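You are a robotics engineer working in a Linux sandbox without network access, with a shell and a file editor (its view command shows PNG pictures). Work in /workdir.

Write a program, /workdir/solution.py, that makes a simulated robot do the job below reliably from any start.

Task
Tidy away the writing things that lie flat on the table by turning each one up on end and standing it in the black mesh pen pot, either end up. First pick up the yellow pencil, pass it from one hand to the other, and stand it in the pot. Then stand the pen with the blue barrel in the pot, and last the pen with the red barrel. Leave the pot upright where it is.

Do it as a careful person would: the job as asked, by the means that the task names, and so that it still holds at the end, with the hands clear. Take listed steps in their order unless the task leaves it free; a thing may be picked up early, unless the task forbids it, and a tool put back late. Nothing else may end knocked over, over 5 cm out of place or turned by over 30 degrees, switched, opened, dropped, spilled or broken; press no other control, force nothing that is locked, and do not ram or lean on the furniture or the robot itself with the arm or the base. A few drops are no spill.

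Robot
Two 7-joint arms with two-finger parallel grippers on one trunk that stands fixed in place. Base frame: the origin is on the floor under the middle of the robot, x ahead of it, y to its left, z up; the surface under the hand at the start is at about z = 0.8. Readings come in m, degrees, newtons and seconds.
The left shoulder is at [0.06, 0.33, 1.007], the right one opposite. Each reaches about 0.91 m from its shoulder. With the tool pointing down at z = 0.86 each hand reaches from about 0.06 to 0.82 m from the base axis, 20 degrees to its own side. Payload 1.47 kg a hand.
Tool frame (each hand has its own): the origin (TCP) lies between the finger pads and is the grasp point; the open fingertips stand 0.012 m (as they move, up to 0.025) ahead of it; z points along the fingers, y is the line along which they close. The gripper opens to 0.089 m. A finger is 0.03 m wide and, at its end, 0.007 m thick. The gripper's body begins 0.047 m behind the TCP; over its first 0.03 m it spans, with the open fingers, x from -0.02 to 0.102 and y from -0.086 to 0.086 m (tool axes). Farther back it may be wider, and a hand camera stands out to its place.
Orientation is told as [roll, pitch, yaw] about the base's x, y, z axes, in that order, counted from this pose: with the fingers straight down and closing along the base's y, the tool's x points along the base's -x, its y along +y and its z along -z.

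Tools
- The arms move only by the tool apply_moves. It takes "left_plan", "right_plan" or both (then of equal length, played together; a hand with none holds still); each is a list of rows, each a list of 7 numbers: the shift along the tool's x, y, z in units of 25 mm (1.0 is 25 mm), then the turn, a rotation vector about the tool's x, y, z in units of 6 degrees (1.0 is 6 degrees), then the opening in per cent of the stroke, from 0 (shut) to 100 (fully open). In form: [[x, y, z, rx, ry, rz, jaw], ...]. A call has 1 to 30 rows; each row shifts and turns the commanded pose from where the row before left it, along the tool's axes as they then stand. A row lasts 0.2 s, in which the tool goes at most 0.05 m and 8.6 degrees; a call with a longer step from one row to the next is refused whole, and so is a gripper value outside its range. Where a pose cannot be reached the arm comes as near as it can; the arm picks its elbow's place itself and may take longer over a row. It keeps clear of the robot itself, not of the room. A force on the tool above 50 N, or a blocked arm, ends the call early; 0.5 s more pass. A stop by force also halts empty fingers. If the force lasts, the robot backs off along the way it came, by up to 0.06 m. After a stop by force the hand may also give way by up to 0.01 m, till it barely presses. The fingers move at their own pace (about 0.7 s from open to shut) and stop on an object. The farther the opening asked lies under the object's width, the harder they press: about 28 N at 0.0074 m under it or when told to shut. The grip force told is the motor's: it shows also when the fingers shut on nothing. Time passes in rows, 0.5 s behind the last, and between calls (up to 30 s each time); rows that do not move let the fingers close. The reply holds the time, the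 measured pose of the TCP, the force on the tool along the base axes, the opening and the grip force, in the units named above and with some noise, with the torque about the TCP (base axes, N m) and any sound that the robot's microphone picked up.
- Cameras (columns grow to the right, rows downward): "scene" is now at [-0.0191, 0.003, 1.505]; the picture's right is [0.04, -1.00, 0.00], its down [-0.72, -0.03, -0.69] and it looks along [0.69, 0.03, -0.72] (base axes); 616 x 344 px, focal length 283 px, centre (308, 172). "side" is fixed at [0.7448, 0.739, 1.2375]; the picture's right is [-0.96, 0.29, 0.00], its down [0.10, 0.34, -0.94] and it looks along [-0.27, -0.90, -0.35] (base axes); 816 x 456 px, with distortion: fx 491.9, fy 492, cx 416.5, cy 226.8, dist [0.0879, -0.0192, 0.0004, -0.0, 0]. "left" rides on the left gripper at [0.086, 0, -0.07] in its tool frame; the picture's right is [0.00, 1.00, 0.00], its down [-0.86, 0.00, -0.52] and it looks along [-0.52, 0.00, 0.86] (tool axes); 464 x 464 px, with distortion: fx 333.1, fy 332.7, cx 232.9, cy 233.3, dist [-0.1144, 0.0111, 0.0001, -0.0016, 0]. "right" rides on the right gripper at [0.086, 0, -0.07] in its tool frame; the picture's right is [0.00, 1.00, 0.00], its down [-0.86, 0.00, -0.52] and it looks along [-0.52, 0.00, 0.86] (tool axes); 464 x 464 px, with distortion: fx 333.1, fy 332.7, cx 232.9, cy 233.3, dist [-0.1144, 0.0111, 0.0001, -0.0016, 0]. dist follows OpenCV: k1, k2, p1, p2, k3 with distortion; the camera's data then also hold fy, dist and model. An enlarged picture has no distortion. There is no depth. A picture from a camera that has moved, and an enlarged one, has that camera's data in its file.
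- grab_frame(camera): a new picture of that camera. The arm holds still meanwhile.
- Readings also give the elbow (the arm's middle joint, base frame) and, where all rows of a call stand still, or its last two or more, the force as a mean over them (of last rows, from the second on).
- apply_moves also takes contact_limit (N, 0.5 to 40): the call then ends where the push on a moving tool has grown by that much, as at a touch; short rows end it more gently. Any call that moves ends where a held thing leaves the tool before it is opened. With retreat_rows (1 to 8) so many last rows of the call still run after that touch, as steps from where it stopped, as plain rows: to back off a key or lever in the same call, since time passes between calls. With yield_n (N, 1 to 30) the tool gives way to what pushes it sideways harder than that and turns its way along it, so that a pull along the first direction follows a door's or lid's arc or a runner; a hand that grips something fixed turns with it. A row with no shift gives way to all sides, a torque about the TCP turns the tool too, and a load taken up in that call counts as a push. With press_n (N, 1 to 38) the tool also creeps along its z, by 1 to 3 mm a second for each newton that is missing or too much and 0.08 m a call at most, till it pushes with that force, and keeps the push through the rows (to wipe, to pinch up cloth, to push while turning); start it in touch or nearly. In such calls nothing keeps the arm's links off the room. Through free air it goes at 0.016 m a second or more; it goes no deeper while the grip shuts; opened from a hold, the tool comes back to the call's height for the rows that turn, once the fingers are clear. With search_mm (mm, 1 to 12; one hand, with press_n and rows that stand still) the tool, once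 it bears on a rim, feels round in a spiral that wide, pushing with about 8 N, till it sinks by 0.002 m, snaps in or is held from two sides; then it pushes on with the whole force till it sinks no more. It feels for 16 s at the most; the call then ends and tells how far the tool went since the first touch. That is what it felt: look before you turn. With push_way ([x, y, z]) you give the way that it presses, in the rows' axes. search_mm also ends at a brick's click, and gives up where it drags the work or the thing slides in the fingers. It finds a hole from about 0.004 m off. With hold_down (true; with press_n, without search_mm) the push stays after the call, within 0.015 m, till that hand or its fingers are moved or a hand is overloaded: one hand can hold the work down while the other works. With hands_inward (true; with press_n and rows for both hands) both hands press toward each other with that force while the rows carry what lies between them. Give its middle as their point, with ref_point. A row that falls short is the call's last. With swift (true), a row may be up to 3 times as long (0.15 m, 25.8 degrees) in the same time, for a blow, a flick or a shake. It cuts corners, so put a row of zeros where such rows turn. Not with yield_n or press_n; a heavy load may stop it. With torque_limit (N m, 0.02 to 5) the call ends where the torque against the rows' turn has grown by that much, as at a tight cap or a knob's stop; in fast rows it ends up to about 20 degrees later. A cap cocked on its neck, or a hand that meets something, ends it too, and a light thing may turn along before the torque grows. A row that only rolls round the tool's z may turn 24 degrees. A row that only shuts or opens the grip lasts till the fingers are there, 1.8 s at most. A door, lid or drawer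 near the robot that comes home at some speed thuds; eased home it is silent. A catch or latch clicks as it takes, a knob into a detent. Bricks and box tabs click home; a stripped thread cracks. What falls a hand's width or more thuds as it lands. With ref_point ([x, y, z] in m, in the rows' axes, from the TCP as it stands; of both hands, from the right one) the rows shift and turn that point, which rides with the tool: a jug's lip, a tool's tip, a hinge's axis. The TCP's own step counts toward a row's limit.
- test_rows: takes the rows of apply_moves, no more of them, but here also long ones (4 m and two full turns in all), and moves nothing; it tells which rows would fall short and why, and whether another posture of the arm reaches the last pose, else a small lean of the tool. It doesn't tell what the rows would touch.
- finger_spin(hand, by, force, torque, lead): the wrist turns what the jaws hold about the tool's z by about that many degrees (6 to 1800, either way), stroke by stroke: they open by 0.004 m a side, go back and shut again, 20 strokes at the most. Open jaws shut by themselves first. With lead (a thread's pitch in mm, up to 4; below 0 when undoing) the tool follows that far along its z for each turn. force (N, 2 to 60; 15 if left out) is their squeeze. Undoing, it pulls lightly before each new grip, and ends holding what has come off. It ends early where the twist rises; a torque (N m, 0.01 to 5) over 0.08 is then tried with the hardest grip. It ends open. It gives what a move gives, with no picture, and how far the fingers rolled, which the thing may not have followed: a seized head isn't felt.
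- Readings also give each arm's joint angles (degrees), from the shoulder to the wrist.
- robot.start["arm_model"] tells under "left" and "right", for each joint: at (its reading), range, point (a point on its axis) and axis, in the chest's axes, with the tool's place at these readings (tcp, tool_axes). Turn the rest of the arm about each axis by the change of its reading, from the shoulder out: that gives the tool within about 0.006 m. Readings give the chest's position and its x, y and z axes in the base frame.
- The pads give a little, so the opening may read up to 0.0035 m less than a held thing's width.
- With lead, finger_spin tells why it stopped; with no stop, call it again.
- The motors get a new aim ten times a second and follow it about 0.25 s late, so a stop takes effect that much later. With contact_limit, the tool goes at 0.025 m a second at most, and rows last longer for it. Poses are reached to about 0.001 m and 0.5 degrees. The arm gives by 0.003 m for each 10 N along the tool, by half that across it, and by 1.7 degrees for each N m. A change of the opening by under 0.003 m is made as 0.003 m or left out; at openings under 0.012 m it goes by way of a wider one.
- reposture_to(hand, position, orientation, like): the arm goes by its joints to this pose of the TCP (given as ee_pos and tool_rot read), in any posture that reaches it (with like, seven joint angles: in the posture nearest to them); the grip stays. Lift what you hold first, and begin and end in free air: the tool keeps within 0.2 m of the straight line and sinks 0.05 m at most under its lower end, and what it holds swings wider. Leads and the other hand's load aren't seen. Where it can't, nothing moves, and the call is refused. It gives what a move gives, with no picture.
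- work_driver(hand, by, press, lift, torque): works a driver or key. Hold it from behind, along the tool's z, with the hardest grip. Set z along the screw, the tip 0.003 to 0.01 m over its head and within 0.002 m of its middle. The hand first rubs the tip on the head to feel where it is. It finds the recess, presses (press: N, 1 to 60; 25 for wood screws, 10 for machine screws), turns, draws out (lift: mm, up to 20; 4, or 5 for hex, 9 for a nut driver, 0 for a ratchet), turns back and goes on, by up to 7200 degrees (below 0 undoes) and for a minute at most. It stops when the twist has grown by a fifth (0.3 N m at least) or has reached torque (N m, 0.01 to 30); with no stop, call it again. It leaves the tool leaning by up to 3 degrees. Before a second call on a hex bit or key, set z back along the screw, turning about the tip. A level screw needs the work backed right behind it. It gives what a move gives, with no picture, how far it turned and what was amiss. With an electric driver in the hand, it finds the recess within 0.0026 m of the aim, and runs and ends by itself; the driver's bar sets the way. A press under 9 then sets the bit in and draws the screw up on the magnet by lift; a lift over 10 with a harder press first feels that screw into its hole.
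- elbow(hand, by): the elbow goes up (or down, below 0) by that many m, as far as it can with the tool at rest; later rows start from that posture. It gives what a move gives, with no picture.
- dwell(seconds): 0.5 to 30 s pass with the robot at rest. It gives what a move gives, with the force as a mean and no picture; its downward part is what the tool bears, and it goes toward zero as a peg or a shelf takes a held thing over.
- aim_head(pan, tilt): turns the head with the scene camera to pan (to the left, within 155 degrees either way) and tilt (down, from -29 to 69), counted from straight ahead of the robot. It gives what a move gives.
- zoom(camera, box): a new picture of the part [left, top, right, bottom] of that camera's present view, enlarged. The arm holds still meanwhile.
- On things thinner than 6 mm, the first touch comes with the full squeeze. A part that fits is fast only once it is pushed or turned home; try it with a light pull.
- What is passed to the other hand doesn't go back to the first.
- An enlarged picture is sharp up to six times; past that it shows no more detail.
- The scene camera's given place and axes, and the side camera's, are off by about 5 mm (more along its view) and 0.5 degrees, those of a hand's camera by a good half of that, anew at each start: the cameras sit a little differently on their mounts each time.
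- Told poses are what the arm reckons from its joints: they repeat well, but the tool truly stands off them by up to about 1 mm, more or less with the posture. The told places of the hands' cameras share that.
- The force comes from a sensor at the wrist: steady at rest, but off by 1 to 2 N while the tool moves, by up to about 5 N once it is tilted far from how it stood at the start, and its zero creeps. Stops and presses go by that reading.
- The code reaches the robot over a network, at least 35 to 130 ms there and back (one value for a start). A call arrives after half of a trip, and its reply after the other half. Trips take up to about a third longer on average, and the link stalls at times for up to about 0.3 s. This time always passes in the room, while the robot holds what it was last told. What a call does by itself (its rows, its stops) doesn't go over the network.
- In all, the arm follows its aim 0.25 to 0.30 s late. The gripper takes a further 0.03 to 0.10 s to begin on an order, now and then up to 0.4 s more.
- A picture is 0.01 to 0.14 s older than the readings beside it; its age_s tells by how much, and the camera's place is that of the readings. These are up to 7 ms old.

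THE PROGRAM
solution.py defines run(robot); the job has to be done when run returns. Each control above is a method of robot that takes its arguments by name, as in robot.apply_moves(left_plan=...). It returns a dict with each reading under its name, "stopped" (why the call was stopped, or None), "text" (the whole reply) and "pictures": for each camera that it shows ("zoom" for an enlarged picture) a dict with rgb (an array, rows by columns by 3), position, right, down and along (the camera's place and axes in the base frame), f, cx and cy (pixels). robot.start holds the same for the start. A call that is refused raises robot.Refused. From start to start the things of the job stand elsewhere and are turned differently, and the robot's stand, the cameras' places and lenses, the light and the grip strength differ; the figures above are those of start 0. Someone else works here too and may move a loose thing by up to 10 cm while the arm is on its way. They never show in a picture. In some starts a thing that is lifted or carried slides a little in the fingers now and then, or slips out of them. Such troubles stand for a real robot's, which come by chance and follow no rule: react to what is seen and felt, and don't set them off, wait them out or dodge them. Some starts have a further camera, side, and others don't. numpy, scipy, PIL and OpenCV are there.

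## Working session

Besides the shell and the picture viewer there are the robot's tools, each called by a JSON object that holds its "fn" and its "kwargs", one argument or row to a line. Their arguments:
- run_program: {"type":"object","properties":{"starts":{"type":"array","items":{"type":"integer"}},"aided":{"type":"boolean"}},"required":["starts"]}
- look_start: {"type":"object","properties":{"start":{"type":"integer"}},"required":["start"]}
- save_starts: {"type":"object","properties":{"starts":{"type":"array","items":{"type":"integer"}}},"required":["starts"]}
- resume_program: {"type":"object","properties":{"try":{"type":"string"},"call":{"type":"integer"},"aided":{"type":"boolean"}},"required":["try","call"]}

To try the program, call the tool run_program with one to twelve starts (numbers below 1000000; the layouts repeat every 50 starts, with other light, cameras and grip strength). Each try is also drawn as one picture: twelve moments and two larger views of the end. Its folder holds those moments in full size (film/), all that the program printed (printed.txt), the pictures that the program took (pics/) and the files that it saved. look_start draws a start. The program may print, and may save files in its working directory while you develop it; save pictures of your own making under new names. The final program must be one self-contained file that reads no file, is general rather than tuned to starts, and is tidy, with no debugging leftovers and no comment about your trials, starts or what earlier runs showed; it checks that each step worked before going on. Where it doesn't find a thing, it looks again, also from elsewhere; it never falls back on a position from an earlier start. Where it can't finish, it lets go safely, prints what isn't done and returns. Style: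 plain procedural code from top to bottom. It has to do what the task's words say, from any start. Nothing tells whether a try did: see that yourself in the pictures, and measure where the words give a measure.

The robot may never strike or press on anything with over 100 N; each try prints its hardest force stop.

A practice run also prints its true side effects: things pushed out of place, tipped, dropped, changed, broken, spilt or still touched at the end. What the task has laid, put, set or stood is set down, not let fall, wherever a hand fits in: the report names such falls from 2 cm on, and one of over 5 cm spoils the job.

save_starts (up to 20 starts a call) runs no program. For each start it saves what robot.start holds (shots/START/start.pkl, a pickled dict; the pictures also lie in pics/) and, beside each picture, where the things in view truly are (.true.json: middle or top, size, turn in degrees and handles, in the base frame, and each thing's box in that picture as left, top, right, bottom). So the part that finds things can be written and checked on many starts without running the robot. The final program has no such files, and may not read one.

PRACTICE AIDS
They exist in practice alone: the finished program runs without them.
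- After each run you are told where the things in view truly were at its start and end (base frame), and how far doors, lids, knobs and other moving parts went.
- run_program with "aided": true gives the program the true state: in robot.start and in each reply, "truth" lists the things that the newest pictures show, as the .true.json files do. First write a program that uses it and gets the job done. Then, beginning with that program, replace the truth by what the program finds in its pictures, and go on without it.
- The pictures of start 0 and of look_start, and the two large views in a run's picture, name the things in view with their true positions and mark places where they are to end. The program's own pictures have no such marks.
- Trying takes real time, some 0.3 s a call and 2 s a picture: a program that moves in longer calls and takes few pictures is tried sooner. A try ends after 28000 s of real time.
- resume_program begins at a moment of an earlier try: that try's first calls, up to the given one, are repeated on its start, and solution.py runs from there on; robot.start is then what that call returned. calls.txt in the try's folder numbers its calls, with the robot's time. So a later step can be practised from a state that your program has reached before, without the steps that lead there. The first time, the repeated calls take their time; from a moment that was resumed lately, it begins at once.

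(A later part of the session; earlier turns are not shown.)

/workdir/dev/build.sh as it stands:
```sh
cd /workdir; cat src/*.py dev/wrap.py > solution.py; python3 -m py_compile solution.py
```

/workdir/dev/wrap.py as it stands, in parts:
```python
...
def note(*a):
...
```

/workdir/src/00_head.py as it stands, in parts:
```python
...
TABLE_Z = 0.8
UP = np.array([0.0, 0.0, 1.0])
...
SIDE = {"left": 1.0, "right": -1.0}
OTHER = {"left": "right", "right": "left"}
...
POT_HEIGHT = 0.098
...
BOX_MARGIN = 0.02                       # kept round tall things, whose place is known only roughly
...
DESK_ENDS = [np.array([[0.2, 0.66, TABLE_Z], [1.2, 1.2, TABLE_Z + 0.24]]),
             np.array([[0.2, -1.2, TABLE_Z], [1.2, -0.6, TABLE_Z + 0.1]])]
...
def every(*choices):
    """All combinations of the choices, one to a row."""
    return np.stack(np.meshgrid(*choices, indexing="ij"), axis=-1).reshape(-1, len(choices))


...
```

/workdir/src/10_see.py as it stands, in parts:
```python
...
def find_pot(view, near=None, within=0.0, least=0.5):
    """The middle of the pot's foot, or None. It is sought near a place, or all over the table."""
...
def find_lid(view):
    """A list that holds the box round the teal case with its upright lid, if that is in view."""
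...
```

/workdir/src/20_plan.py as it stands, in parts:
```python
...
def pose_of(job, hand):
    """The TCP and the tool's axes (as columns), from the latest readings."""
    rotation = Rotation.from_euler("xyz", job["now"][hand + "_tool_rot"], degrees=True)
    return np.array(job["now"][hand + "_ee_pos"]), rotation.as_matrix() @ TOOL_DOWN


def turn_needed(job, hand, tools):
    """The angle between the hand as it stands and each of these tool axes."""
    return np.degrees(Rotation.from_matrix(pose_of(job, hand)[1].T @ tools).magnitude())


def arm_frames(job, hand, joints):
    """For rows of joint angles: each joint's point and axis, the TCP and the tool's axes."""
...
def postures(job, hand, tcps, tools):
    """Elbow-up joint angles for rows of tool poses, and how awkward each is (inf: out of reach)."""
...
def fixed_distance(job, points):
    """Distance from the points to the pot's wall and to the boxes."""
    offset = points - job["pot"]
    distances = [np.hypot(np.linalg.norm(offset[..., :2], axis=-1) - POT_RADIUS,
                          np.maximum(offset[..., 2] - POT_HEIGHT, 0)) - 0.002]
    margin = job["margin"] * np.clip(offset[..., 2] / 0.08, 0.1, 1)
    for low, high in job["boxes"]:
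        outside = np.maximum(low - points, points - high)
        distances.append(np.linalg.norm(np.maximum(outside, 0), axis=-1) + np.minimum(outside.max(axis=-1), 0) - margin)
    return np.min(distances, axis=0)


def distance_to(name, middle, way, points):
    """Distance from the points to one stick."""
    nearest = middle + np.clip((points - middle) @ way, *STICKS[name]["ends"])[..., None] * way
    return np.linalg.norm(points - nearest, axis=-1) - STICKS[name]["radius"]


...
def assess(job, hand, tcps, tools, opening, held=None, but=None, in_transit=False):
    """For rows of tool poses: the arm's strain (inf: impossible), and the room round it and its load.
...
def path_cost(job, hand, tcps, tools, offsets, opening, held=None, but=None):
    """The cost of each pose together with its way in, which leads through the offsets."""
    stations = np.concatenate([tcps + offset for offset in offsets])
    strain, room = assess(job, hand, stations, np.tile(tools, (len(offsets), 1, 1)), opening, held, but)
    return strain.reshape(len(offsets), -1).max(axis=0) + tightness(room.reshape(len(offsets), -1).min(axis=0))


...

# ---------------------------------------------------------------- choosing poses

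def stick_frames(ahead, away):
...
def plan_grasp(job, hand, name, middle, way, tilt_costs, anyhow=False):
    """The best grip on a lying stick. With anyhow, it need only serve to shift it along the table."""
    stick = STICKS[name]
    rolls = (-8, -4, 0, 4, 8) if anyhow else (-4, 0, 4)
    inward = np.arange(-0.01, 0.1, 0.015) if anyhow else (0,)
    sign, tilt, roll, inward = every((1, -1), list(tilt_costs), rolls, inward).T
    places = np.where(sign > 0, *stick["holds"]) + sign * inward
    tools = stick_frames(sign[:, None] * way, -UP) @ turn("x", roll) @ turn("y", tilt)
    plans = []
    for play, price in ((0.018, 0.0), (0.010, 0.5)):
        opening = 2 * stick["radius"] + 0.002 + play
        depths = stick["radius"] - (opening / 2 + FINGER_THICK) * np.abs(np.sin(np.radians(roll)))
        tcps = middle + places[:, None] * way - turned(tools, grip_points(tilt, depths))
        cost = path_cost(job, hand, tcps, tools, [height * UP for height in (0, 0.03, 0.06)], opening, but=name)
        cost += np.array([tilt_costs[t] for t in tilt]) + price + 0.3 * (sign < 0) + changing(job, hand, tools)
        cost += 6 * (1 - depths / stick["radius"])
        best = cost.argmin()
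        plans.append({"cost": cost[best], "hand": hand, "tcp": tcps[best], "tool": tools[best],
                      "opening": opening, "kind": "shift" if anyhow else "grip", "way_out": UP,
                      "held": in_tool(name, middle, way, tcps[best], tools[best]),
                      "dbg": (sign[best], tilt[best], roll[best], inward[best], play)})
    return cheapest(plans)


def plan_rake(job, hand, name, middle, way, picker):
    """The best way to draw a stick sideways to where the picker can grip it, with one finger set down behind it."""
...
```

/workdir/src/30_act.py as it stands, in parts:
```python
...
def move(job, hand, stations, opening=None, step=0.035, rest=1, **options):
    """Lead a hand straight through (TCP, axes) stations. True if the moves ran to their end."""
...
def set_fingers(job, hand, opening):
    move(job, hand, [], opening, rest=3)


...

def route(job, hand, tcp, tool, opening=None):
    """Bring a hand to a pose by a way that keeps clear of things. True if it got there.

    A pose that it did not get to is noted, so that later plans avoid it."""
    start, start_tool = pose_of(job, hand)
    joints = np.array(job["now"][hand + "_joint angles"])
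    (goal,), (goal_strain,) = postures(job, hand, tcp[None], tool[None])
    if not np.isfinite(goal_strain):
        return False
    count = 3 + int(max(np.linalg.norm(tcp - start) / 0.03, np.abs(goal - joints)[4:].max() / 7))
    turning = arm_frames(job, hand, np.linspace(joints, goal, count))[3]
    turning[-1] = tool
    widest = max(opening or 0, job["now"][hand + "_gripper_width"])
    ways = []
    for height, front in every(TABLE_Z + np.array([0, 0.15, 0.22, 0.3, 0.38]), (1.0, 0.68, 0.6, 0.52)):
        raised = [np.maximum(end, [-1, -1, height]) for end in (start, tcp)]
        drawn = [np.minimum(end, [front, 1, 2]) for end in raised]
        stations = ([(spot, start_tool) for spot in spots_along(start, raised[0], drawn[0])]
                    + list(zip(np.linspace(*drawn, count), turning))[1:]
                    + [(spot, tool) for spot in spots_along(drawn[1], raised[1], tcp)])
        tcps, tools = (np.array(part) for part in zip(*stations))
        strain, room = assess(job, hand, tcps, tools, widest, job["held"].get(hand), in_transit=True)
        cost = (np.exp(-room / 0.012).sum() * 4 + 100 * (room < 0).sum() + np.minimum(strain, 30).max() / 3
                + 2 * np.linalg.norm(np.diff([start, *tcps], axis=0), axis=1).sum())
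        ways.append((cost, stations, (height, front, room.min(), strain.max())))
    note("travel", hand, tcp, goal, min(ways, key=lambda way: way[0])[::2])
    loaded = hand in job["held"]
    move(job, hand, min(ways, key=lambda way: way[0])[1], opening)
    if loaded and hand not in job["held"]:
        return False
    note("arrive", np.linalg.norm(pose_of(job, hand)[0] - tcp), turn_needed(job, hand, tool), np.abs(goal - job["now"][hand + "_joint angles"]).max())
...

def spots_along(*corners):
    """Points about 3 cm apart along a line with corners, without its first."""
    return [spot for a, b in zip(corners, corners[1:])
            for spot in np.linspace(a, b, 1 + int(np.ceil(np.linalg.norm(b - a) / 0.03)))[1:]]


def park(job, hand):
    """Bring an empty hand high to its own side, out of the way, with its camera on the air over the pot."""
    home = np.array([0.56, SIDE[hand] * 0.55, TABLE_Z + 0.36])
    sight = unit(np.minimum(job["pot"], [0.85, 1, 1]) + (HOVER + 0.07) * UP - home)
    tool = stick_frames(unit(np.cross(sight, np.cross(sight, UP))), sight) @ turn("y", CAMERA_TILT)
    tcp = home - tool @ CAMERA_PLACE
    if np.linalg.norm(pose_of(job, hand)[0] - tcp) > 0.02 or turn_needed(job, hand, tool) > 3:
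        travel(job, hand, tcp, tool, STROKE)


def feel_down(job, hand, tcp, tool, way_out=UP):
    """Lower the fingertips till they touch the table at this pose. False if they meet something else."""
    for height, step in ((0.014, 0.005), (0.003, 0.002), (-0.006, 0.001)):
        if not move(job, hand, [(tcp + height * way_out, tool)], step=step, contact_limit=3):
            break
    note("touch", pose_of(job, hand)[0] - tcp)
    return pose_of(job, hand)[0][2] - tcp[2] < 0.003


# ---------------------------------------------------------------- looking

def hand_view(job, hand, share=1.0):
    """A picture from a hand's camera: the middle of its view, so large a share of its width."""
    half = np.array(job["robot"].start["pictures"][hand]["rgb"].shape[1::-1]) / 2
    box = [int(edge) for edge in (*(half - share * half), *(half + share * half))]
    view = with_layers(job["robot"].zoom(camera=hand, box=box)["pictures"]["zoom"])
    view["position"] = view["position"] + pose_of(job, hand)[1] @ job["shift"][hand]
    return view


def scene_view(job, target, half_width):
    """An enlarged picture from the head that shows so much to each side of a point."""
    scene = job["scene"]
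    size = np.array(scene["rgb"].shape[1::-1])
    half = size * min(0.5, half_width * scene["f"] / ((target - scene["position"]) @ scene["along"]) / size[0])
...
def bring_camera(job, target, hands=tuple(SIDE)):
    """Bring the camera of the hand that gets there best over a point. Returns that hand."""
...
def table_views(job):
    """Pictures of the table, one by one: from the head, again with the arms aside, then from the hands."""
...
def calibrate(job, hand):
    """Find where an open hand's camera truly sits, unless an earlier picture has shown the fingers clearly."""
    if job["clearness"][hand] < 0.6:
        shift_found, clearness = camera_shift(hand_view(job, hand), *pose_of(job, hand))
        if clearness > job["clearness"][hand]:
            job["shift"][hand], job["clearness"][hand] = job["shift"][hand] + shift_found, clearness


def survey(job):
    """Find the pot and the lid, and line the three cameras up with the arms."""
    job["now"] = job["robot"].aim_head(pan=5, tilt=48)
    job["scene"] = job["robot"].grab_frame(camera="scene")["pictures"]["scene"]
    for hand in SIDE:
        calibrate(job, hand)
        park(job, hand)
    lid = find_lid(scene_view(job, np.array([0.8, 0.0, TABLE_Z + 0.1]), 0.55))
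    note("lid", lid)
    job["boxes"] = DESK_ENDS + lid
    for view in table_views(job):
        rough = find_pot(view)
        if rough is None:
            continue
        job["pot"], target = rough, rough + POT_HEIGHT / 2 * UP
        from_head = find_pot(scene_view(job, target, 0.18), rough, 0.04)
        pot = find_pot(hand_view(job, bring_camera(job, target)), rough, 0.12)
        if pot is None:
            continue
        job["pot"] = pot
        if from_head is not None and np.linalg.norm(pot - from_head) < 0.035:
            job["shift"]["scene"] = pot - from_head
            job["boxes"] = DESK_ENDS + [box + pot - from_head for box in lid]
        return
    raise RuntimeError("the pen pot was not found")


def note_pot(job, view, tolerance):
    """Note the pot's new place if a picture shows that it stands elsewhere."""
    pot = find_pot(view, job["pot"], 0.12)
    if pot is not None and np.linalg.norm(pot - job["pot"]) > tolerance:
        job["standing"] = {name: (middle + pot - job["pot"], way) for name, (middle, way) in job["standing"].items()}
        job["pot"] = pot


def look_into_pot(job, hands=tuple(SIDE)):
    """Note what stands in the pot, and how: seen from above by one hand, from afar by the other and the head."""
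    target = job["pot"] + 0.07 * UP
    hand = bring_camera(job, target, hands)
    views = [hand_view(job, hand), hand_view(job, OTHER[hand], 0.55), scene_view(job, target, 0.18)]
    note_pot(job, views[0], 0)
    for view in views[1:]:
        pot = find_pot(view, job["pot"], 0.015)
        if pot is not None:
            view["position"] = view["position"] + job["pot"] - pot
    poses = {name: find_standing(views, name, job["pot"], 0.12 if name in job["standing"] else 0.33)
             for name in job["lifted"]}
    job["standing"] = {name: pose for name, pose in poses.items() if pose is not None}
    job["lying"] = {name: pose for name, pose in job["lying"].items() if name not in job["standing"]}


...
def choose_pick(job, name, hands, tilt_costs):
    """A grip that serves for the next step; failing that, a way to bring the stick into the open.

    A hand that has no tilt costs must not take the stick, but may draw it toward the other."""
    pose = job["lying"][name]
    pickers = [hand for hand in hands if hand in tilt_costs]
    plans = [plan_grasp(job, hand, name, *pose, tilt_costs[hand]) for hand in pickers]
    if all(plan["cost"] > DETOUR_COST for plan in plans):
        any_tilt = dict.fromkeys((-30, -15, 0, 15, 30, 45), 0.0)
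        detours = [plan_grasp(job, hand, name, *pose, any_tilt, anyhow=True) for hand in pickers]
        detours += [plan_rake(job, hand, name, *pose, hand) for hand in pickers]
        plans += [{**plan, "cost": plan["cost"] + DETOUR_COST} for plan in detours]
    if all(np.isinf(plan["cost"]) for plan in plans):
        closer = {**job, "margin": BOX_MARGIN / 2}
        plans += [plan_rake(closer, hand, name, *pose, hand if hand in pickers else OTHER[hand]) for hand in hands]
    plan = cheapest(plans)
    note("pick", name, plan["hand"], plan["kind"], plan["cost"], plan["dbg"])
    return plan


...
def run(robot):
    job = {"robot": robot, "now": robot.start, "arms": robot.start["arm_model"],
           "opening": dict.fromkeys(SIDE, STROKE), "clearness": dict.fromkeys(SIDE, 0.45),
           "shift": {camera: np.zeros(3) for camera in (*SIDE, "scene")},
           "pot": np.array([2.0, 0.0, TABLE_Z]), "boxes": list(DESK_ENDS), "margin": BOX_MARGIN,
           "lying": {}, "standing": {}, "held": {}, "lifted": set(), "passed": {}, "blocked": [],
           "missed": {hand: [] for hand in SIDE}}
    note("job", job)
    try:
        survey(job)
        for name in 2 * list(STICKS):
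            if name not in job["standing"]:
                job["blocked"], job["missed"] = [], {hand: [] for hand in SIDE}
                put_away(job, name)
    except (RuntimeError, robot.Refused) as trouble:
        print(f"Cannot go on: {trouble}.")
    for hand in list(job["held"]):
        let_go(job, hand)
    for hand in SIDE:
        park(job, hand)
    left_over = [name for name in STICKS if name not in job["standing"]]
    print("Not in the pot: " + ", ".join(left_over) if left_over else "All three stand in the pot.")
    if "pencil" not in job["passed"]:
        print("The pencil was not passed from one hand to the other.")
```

```bash
cd /workdir && python3 - <<'E'
s=open('src/20_plan.py').read()
s=s.replace('for low, high in job["boxes"]:','for low, high in DESK_ENDS + job["boxes"]:')
s=s.replace("""        cost = path_cost(job, hand, tcps, tools, [height * UP for height in (0, 0.03, 0.06)], opening, but=name)
""","""        cost = path_cost(job, hand, tcps, tools, np.outer((0, 0.03, 0.06, 0.1, 0.14), UP), opening, but=name)
""")
open('src/20_plan.py','w').write(s)

s=open('src/30_act.py').read()
a=s.index("def route("); b=s.index("def spots_along")
s=s[:a]+'''def route(job, hand, tcp, tool, opening=None):
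    """Bring a hand to a pose by a way that keeps clear of things. True if it got there.

    The fingers narrow before the way and widen after it. A pose that the hand did not get to
    is noted, so that later plans avoid it."""
    if opening is not None and opening < job["opening"][hand]:
        set_fingers(job, hand, opening)
    stations = plan_route(job, hand, tcp, tool)
    loaded = hand in job["held"]
    if stations:
        move(job, hand, stations)
    if loaded and hand not in job["held"]:
        return False
    note("arrive", np.linalg.norm(pose_of(job, hand)[0] - tcp), turn_needed(job, hand, tool), 0)
    if np.linalg.norm(pose_of(job, hand)[0] - tcp) > 0.015 or turn_needed(job, hand, tool) > 4:
        job["missed"][hand].append((tcp, tool))
        return False
    if opening is not None and opening > job["opening"][hand]:
        set_fingers(job, hand, opening)
    return True


'''+s[s.index("def park("):]

a=s.index("def survey("); b=s.index("    for view in views[1:]:")
s=s[:a]+'''def survey(job):
    """Line the hands' cameras up with the arms, and find the lid and the pot."""
    job["now"] = job["robot"].aim_head(pan=5, tilt=48)
    job["scene"] = job["robot"].grab_frame(camera="scene")["pictures"]["scene"]
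    for hand in SIDE:
        calibrate(job, hand)
        park(job, hand)
    job["boxes"] = find_lid(scene_view(job, np.array([0.8, 0.0, TABLE_Z + 0.1]), 0.55))
    note("lid", job["boxes"])
    seek_pot(job)


def seek_pot(job):
    """Find the pot, and line the head's camera up by it. Returns the hand that is over it, and its picture."""
    for view in table_views(job):
        rough = find_pot(view)
        if rough is None:
            continue
        job["pot"], target = rough, rough + POT_HEIGHT / 2 * UP
        from_head = find_pot(scene_view(job, target, 0.18), rough, 0.04)
        hand = bring_camera(job, target)
        close_view = hand_view(job, hand)
        if note_pot(job, close_view, 0):
            if from_head is not None and np.linalg.norm(job["pot"] - from_head) < 0.035:
                job["shift"]["scene"] = job["shift"]["scene"] + job["pot"] - from_head
                job["boxes"] = [box + job["pot"] - from_head for box in job["boxes"]]
            return hand, close_view
    raise RuntimeError("no upright pen pot was found")


def note_pot(job, view, tolerance):
    """Whether a picture shows the pot; its new place is noted if it stands elsewhere."""
    pot = find_pot(view, job["pot"], 0.12)
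    if pot is not None and np.linalg.norm(pot - job["pot"]) > tolerance:
        job["standing"] = {name: (middle + pot - job["pot"], way) for name, (middle, way) in job["standing"].items()}
        job["pot"] = pot
    return pot is not None


def look_into_pot(job, hands=tuple(SIDE)):
    """Note what stands in the pot, and how: seen from above by one hand, from afar by the other and the head."""
    hand = bring_camera(job, job["pot"] + 0.07 * UP, hands)
    from_above = hand_view(job, hand)
    if not note_pot(job, from_above, 0):
        job["standing"] = {}
        hand, from_above = seek_pot(job)
    views = [from_above, hand_view(job, OTHER[hand], 0.55), scene_view(job, job["pot"] + 0.07 * UP, 0.18)]
'''+s[b:]
s=s.replace('"boxes": list(DESK_ENDS), "margin"','"boxes": [], "margin"')
open('src/30_act.py','w').write(s)

s=open('src/20_plan.py').read()
s=s.replace('''# ---------------------------------------------------------------- choosing poses
''','''def spots_along(*corners):
    """Points about 3 cm apart along a line with corners, without its first."""
    return [spot for a, b in zip(corners, corners[1:])
            for spot in np.linspace(a, b, 1 + int(np.ceil(np.linalg.norm(b - a) / 0.03)))[1:]]


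def plan_route(job, hand, tcp, tool):
    """The (TCP, axes) stations of the best way to a pose; none if every way would run into something."""
    start, start_tool = pose_of(job, hand)
    joints = np.array(job["now"][hand + "_joint angles"])
    (goal,), (goal_strain,) = postures(job, hand, tcp[None], tool[None])
    if not np.isfinite(goal_strain):
        return []
    count = 3 + int(max(np.linalg.norm(tcp - start) / 0.03, np.abs(goal - joints)[4:].max() / 7))
    turning = arm_frames(job, hand, np.linspace(joints, goal, count))[3]
    turning[-1] = tool
    load = job["now"][hand + "_gripper_width"], job["held"].get(hand)
    ways = []
    for height, front in every(TABLE_Z + np.array([0, 0.15, 0.22, 0.3, 0.38]), (1.0, 0.68, 0.6, 0.52)):
        raised = [np.maximum(end, [-1, -1, height]) for end in (start, tcp)]
        drawn = [np.minimum(end, [front, 1, 2]) for end in raised]
        stations = ([(spot, start_tool) for spot in (start, *spots_along(start, raised[0], drawn[0]))]
                    + list(zip(np.linspace(*drawn, count), turning))[1:]
                    + [(spot, tool) for spot in spots_along(drawn[1], raised[1], tcp)])
        tcps, tools = (np.array(part) for part in zip(*stations))
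        strain, room = assess(job, hand, tcps[1:], tools[1:], *load, in_transit=True)
        cost = (4 * np.exp(-room / 0.012).sum() + np.minimum(strain, 30).max() / 3
                + 2 * np.linalg.norm(np.diff(tcps, axis=0), axis=1).sum())
        ways.append((cost, tcps, tools, (height, front, room.min(), strain.max())))
    for cost, tcps, tools, dbg in sorted(ways, key=lambda way: way[0]):
        room = assess(closer(job), hand, tcps, tools, *load, in_transit=True)[1]
        at_start = np.linalg.norm(tcps - start, axis=1) < 0.05
        if np.all(room > np.where(at_start, min(room[0] - 0.002, 0), 0)):
            note("travel", hand, tcp, goal, (cost, dbg))
            return list(zip(tcps, tools))[1:]
    note("NOWAY", hand, tcp, room[0], min(ways, key=lambda way: way[0])[3])
    return []


# ---------------------------------------------------------------- choosing poses
''')
s=s.replace('''def distance_to(name''','''def closer(job):
    """The job with half the margin round the boxes, for when nothing else will do."""
    return {**job, "margin": BOX_MARGIN / 2}


def distance_to(name''')
open('src/20_plan.py','w').write(s)
s=open('src/30_act.py').read()
s=s.replace('''        closer = {**job, "margin": BOX_MARGIN / 2}
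        plans += [plan_rake(closer, hand''','''        plans += [plan_rake(closer(job), hand''')
open('src/30_act.py','w').write(s)
E
cat dev/brief.py; bash dev/build.sh
```

```text
import sys,glob,re
# short account of each try
for d in [d for p in sys.argv[1:] for d in sorted(glob.glob('runs/'+p+'*'))]:
    out=[]; 
    for l in open(d+'/log.txt'):
        l=l.rstrip()
        if m:=re.match(r'  # pick (.*?) (left|right) (\w+) (\S+) (.*)',l): s=f"{m[1][0].upper()}:{m[3]}{m[2][0].upper()}{float(m[4]):.0f}"
        elif m:=re.match(r'  # pass (\S+)',l): s=f"pass{float(m[1]):.0f}"
        elif m:=re.match(r'  # stand (\S+)',l): s=f"st{float(m[1]):.0f}"
        elif m:=re.match(r'  # release .*z \[(\S+),',l): s=f"rel{(float(m[1])-.8)*1000:.0f}"
        elif m:=re.match(r'  # hold .* mid \[(.*?)\].*TRUE mid \[(.*?)\]',l):
            e=max(abs(float(a)-float(b)) for a,b in zip(m[1].split(),m[2].split())); s=f"HOLDERR{e:.0f}" if e>4 else None
        elif m:=re.match(r'  # held .*swing (\S+) slide (\S+)',l): s=f"SLID({m[1]},{float(m[2])*1000:.0f})" if abs(float(m[1]))>3 or abs(float(m[2]))>0.004 else None
        elif m:=re.match(r'  # arrive (\S+) (\S+) (\S+)',l): s=f"MISS({m[1]},{m[2]},{m[3]})" if float(m[1])>0.008 or float(m[2])>3 or float(m[3])>100 else None
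        elif m:=re.match(r'  # travel .* (\S+) (\S+)\)\)',l): s=f"TIGHT({m[1]},{m[2]})" if float(m[1])<0.002 else None
        elif 'REPOSTURE' in l: s='REPO'
        elif l.startswith('  ! moved'): s='MOVED:'+l.split()[2]+l.split()[3][:3]
        elif m:=re.match(r'(\d+) \S+ [lr] \d+ (\S+).*',l):
            s=None
            if 'lay_down>set_f' in l: s='LAY'
            elif 'stopped' in l and 'feel_down' not in l: s=f"STOP{m[1]}:{m[2].split('>')[0]}:"+l.split('):')[-1].strip()[:14]
            elif "[('" in l: s=m[1]+l[l.index("[('"):][:80]
            elif 'table_views>close' in l: s='search'
        elif re.match(r'\d+ zoom|  #',l): s=None
        else: s='|'+l[:200]
        if s: out.append(s)
    print(d[5:],' '.join(out).replace('|The pencil slipped out of the ','|slipP ').replace('All three stand in the pot.','OK')[:700])
```

```bash
cd /workdir && python3 - <<'E'
s=open('src/20_plan.py').read()
s=s.replace('''        at_start = np.linalg.norm(tcps - start, axis=1) < 0.05
        if np.all(room > np.where(at_start, min(room[0] - 0.002, 0), 0)):
''','''        needed = [np.where(np.linalg.norm(tcps - tcps[end], axis=1) < 0.07, min(room[end], 0), 0) for end in (0, -1)]
        if np.all(room > np.min(needed, axis=0) - 0.002):
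''')
s=s.replace('''none if every way would run into something."""
''','''none if every way would run into something.

    Near either end, a way may be as tight as that end is."""
''')
open('src/20_plan.py','w').write(s)
s=open('dev/brief.py').read()
s=s.replace("        elif 'REPOSTURE'","        elif 'NOWAY' in l: s='NOWAY'+l[10:]\n        elif 'REPOSTURE'")
open('dev/brief.py','w').write(s)
E
bash dev/build.sh
```

```text
(no output)
```

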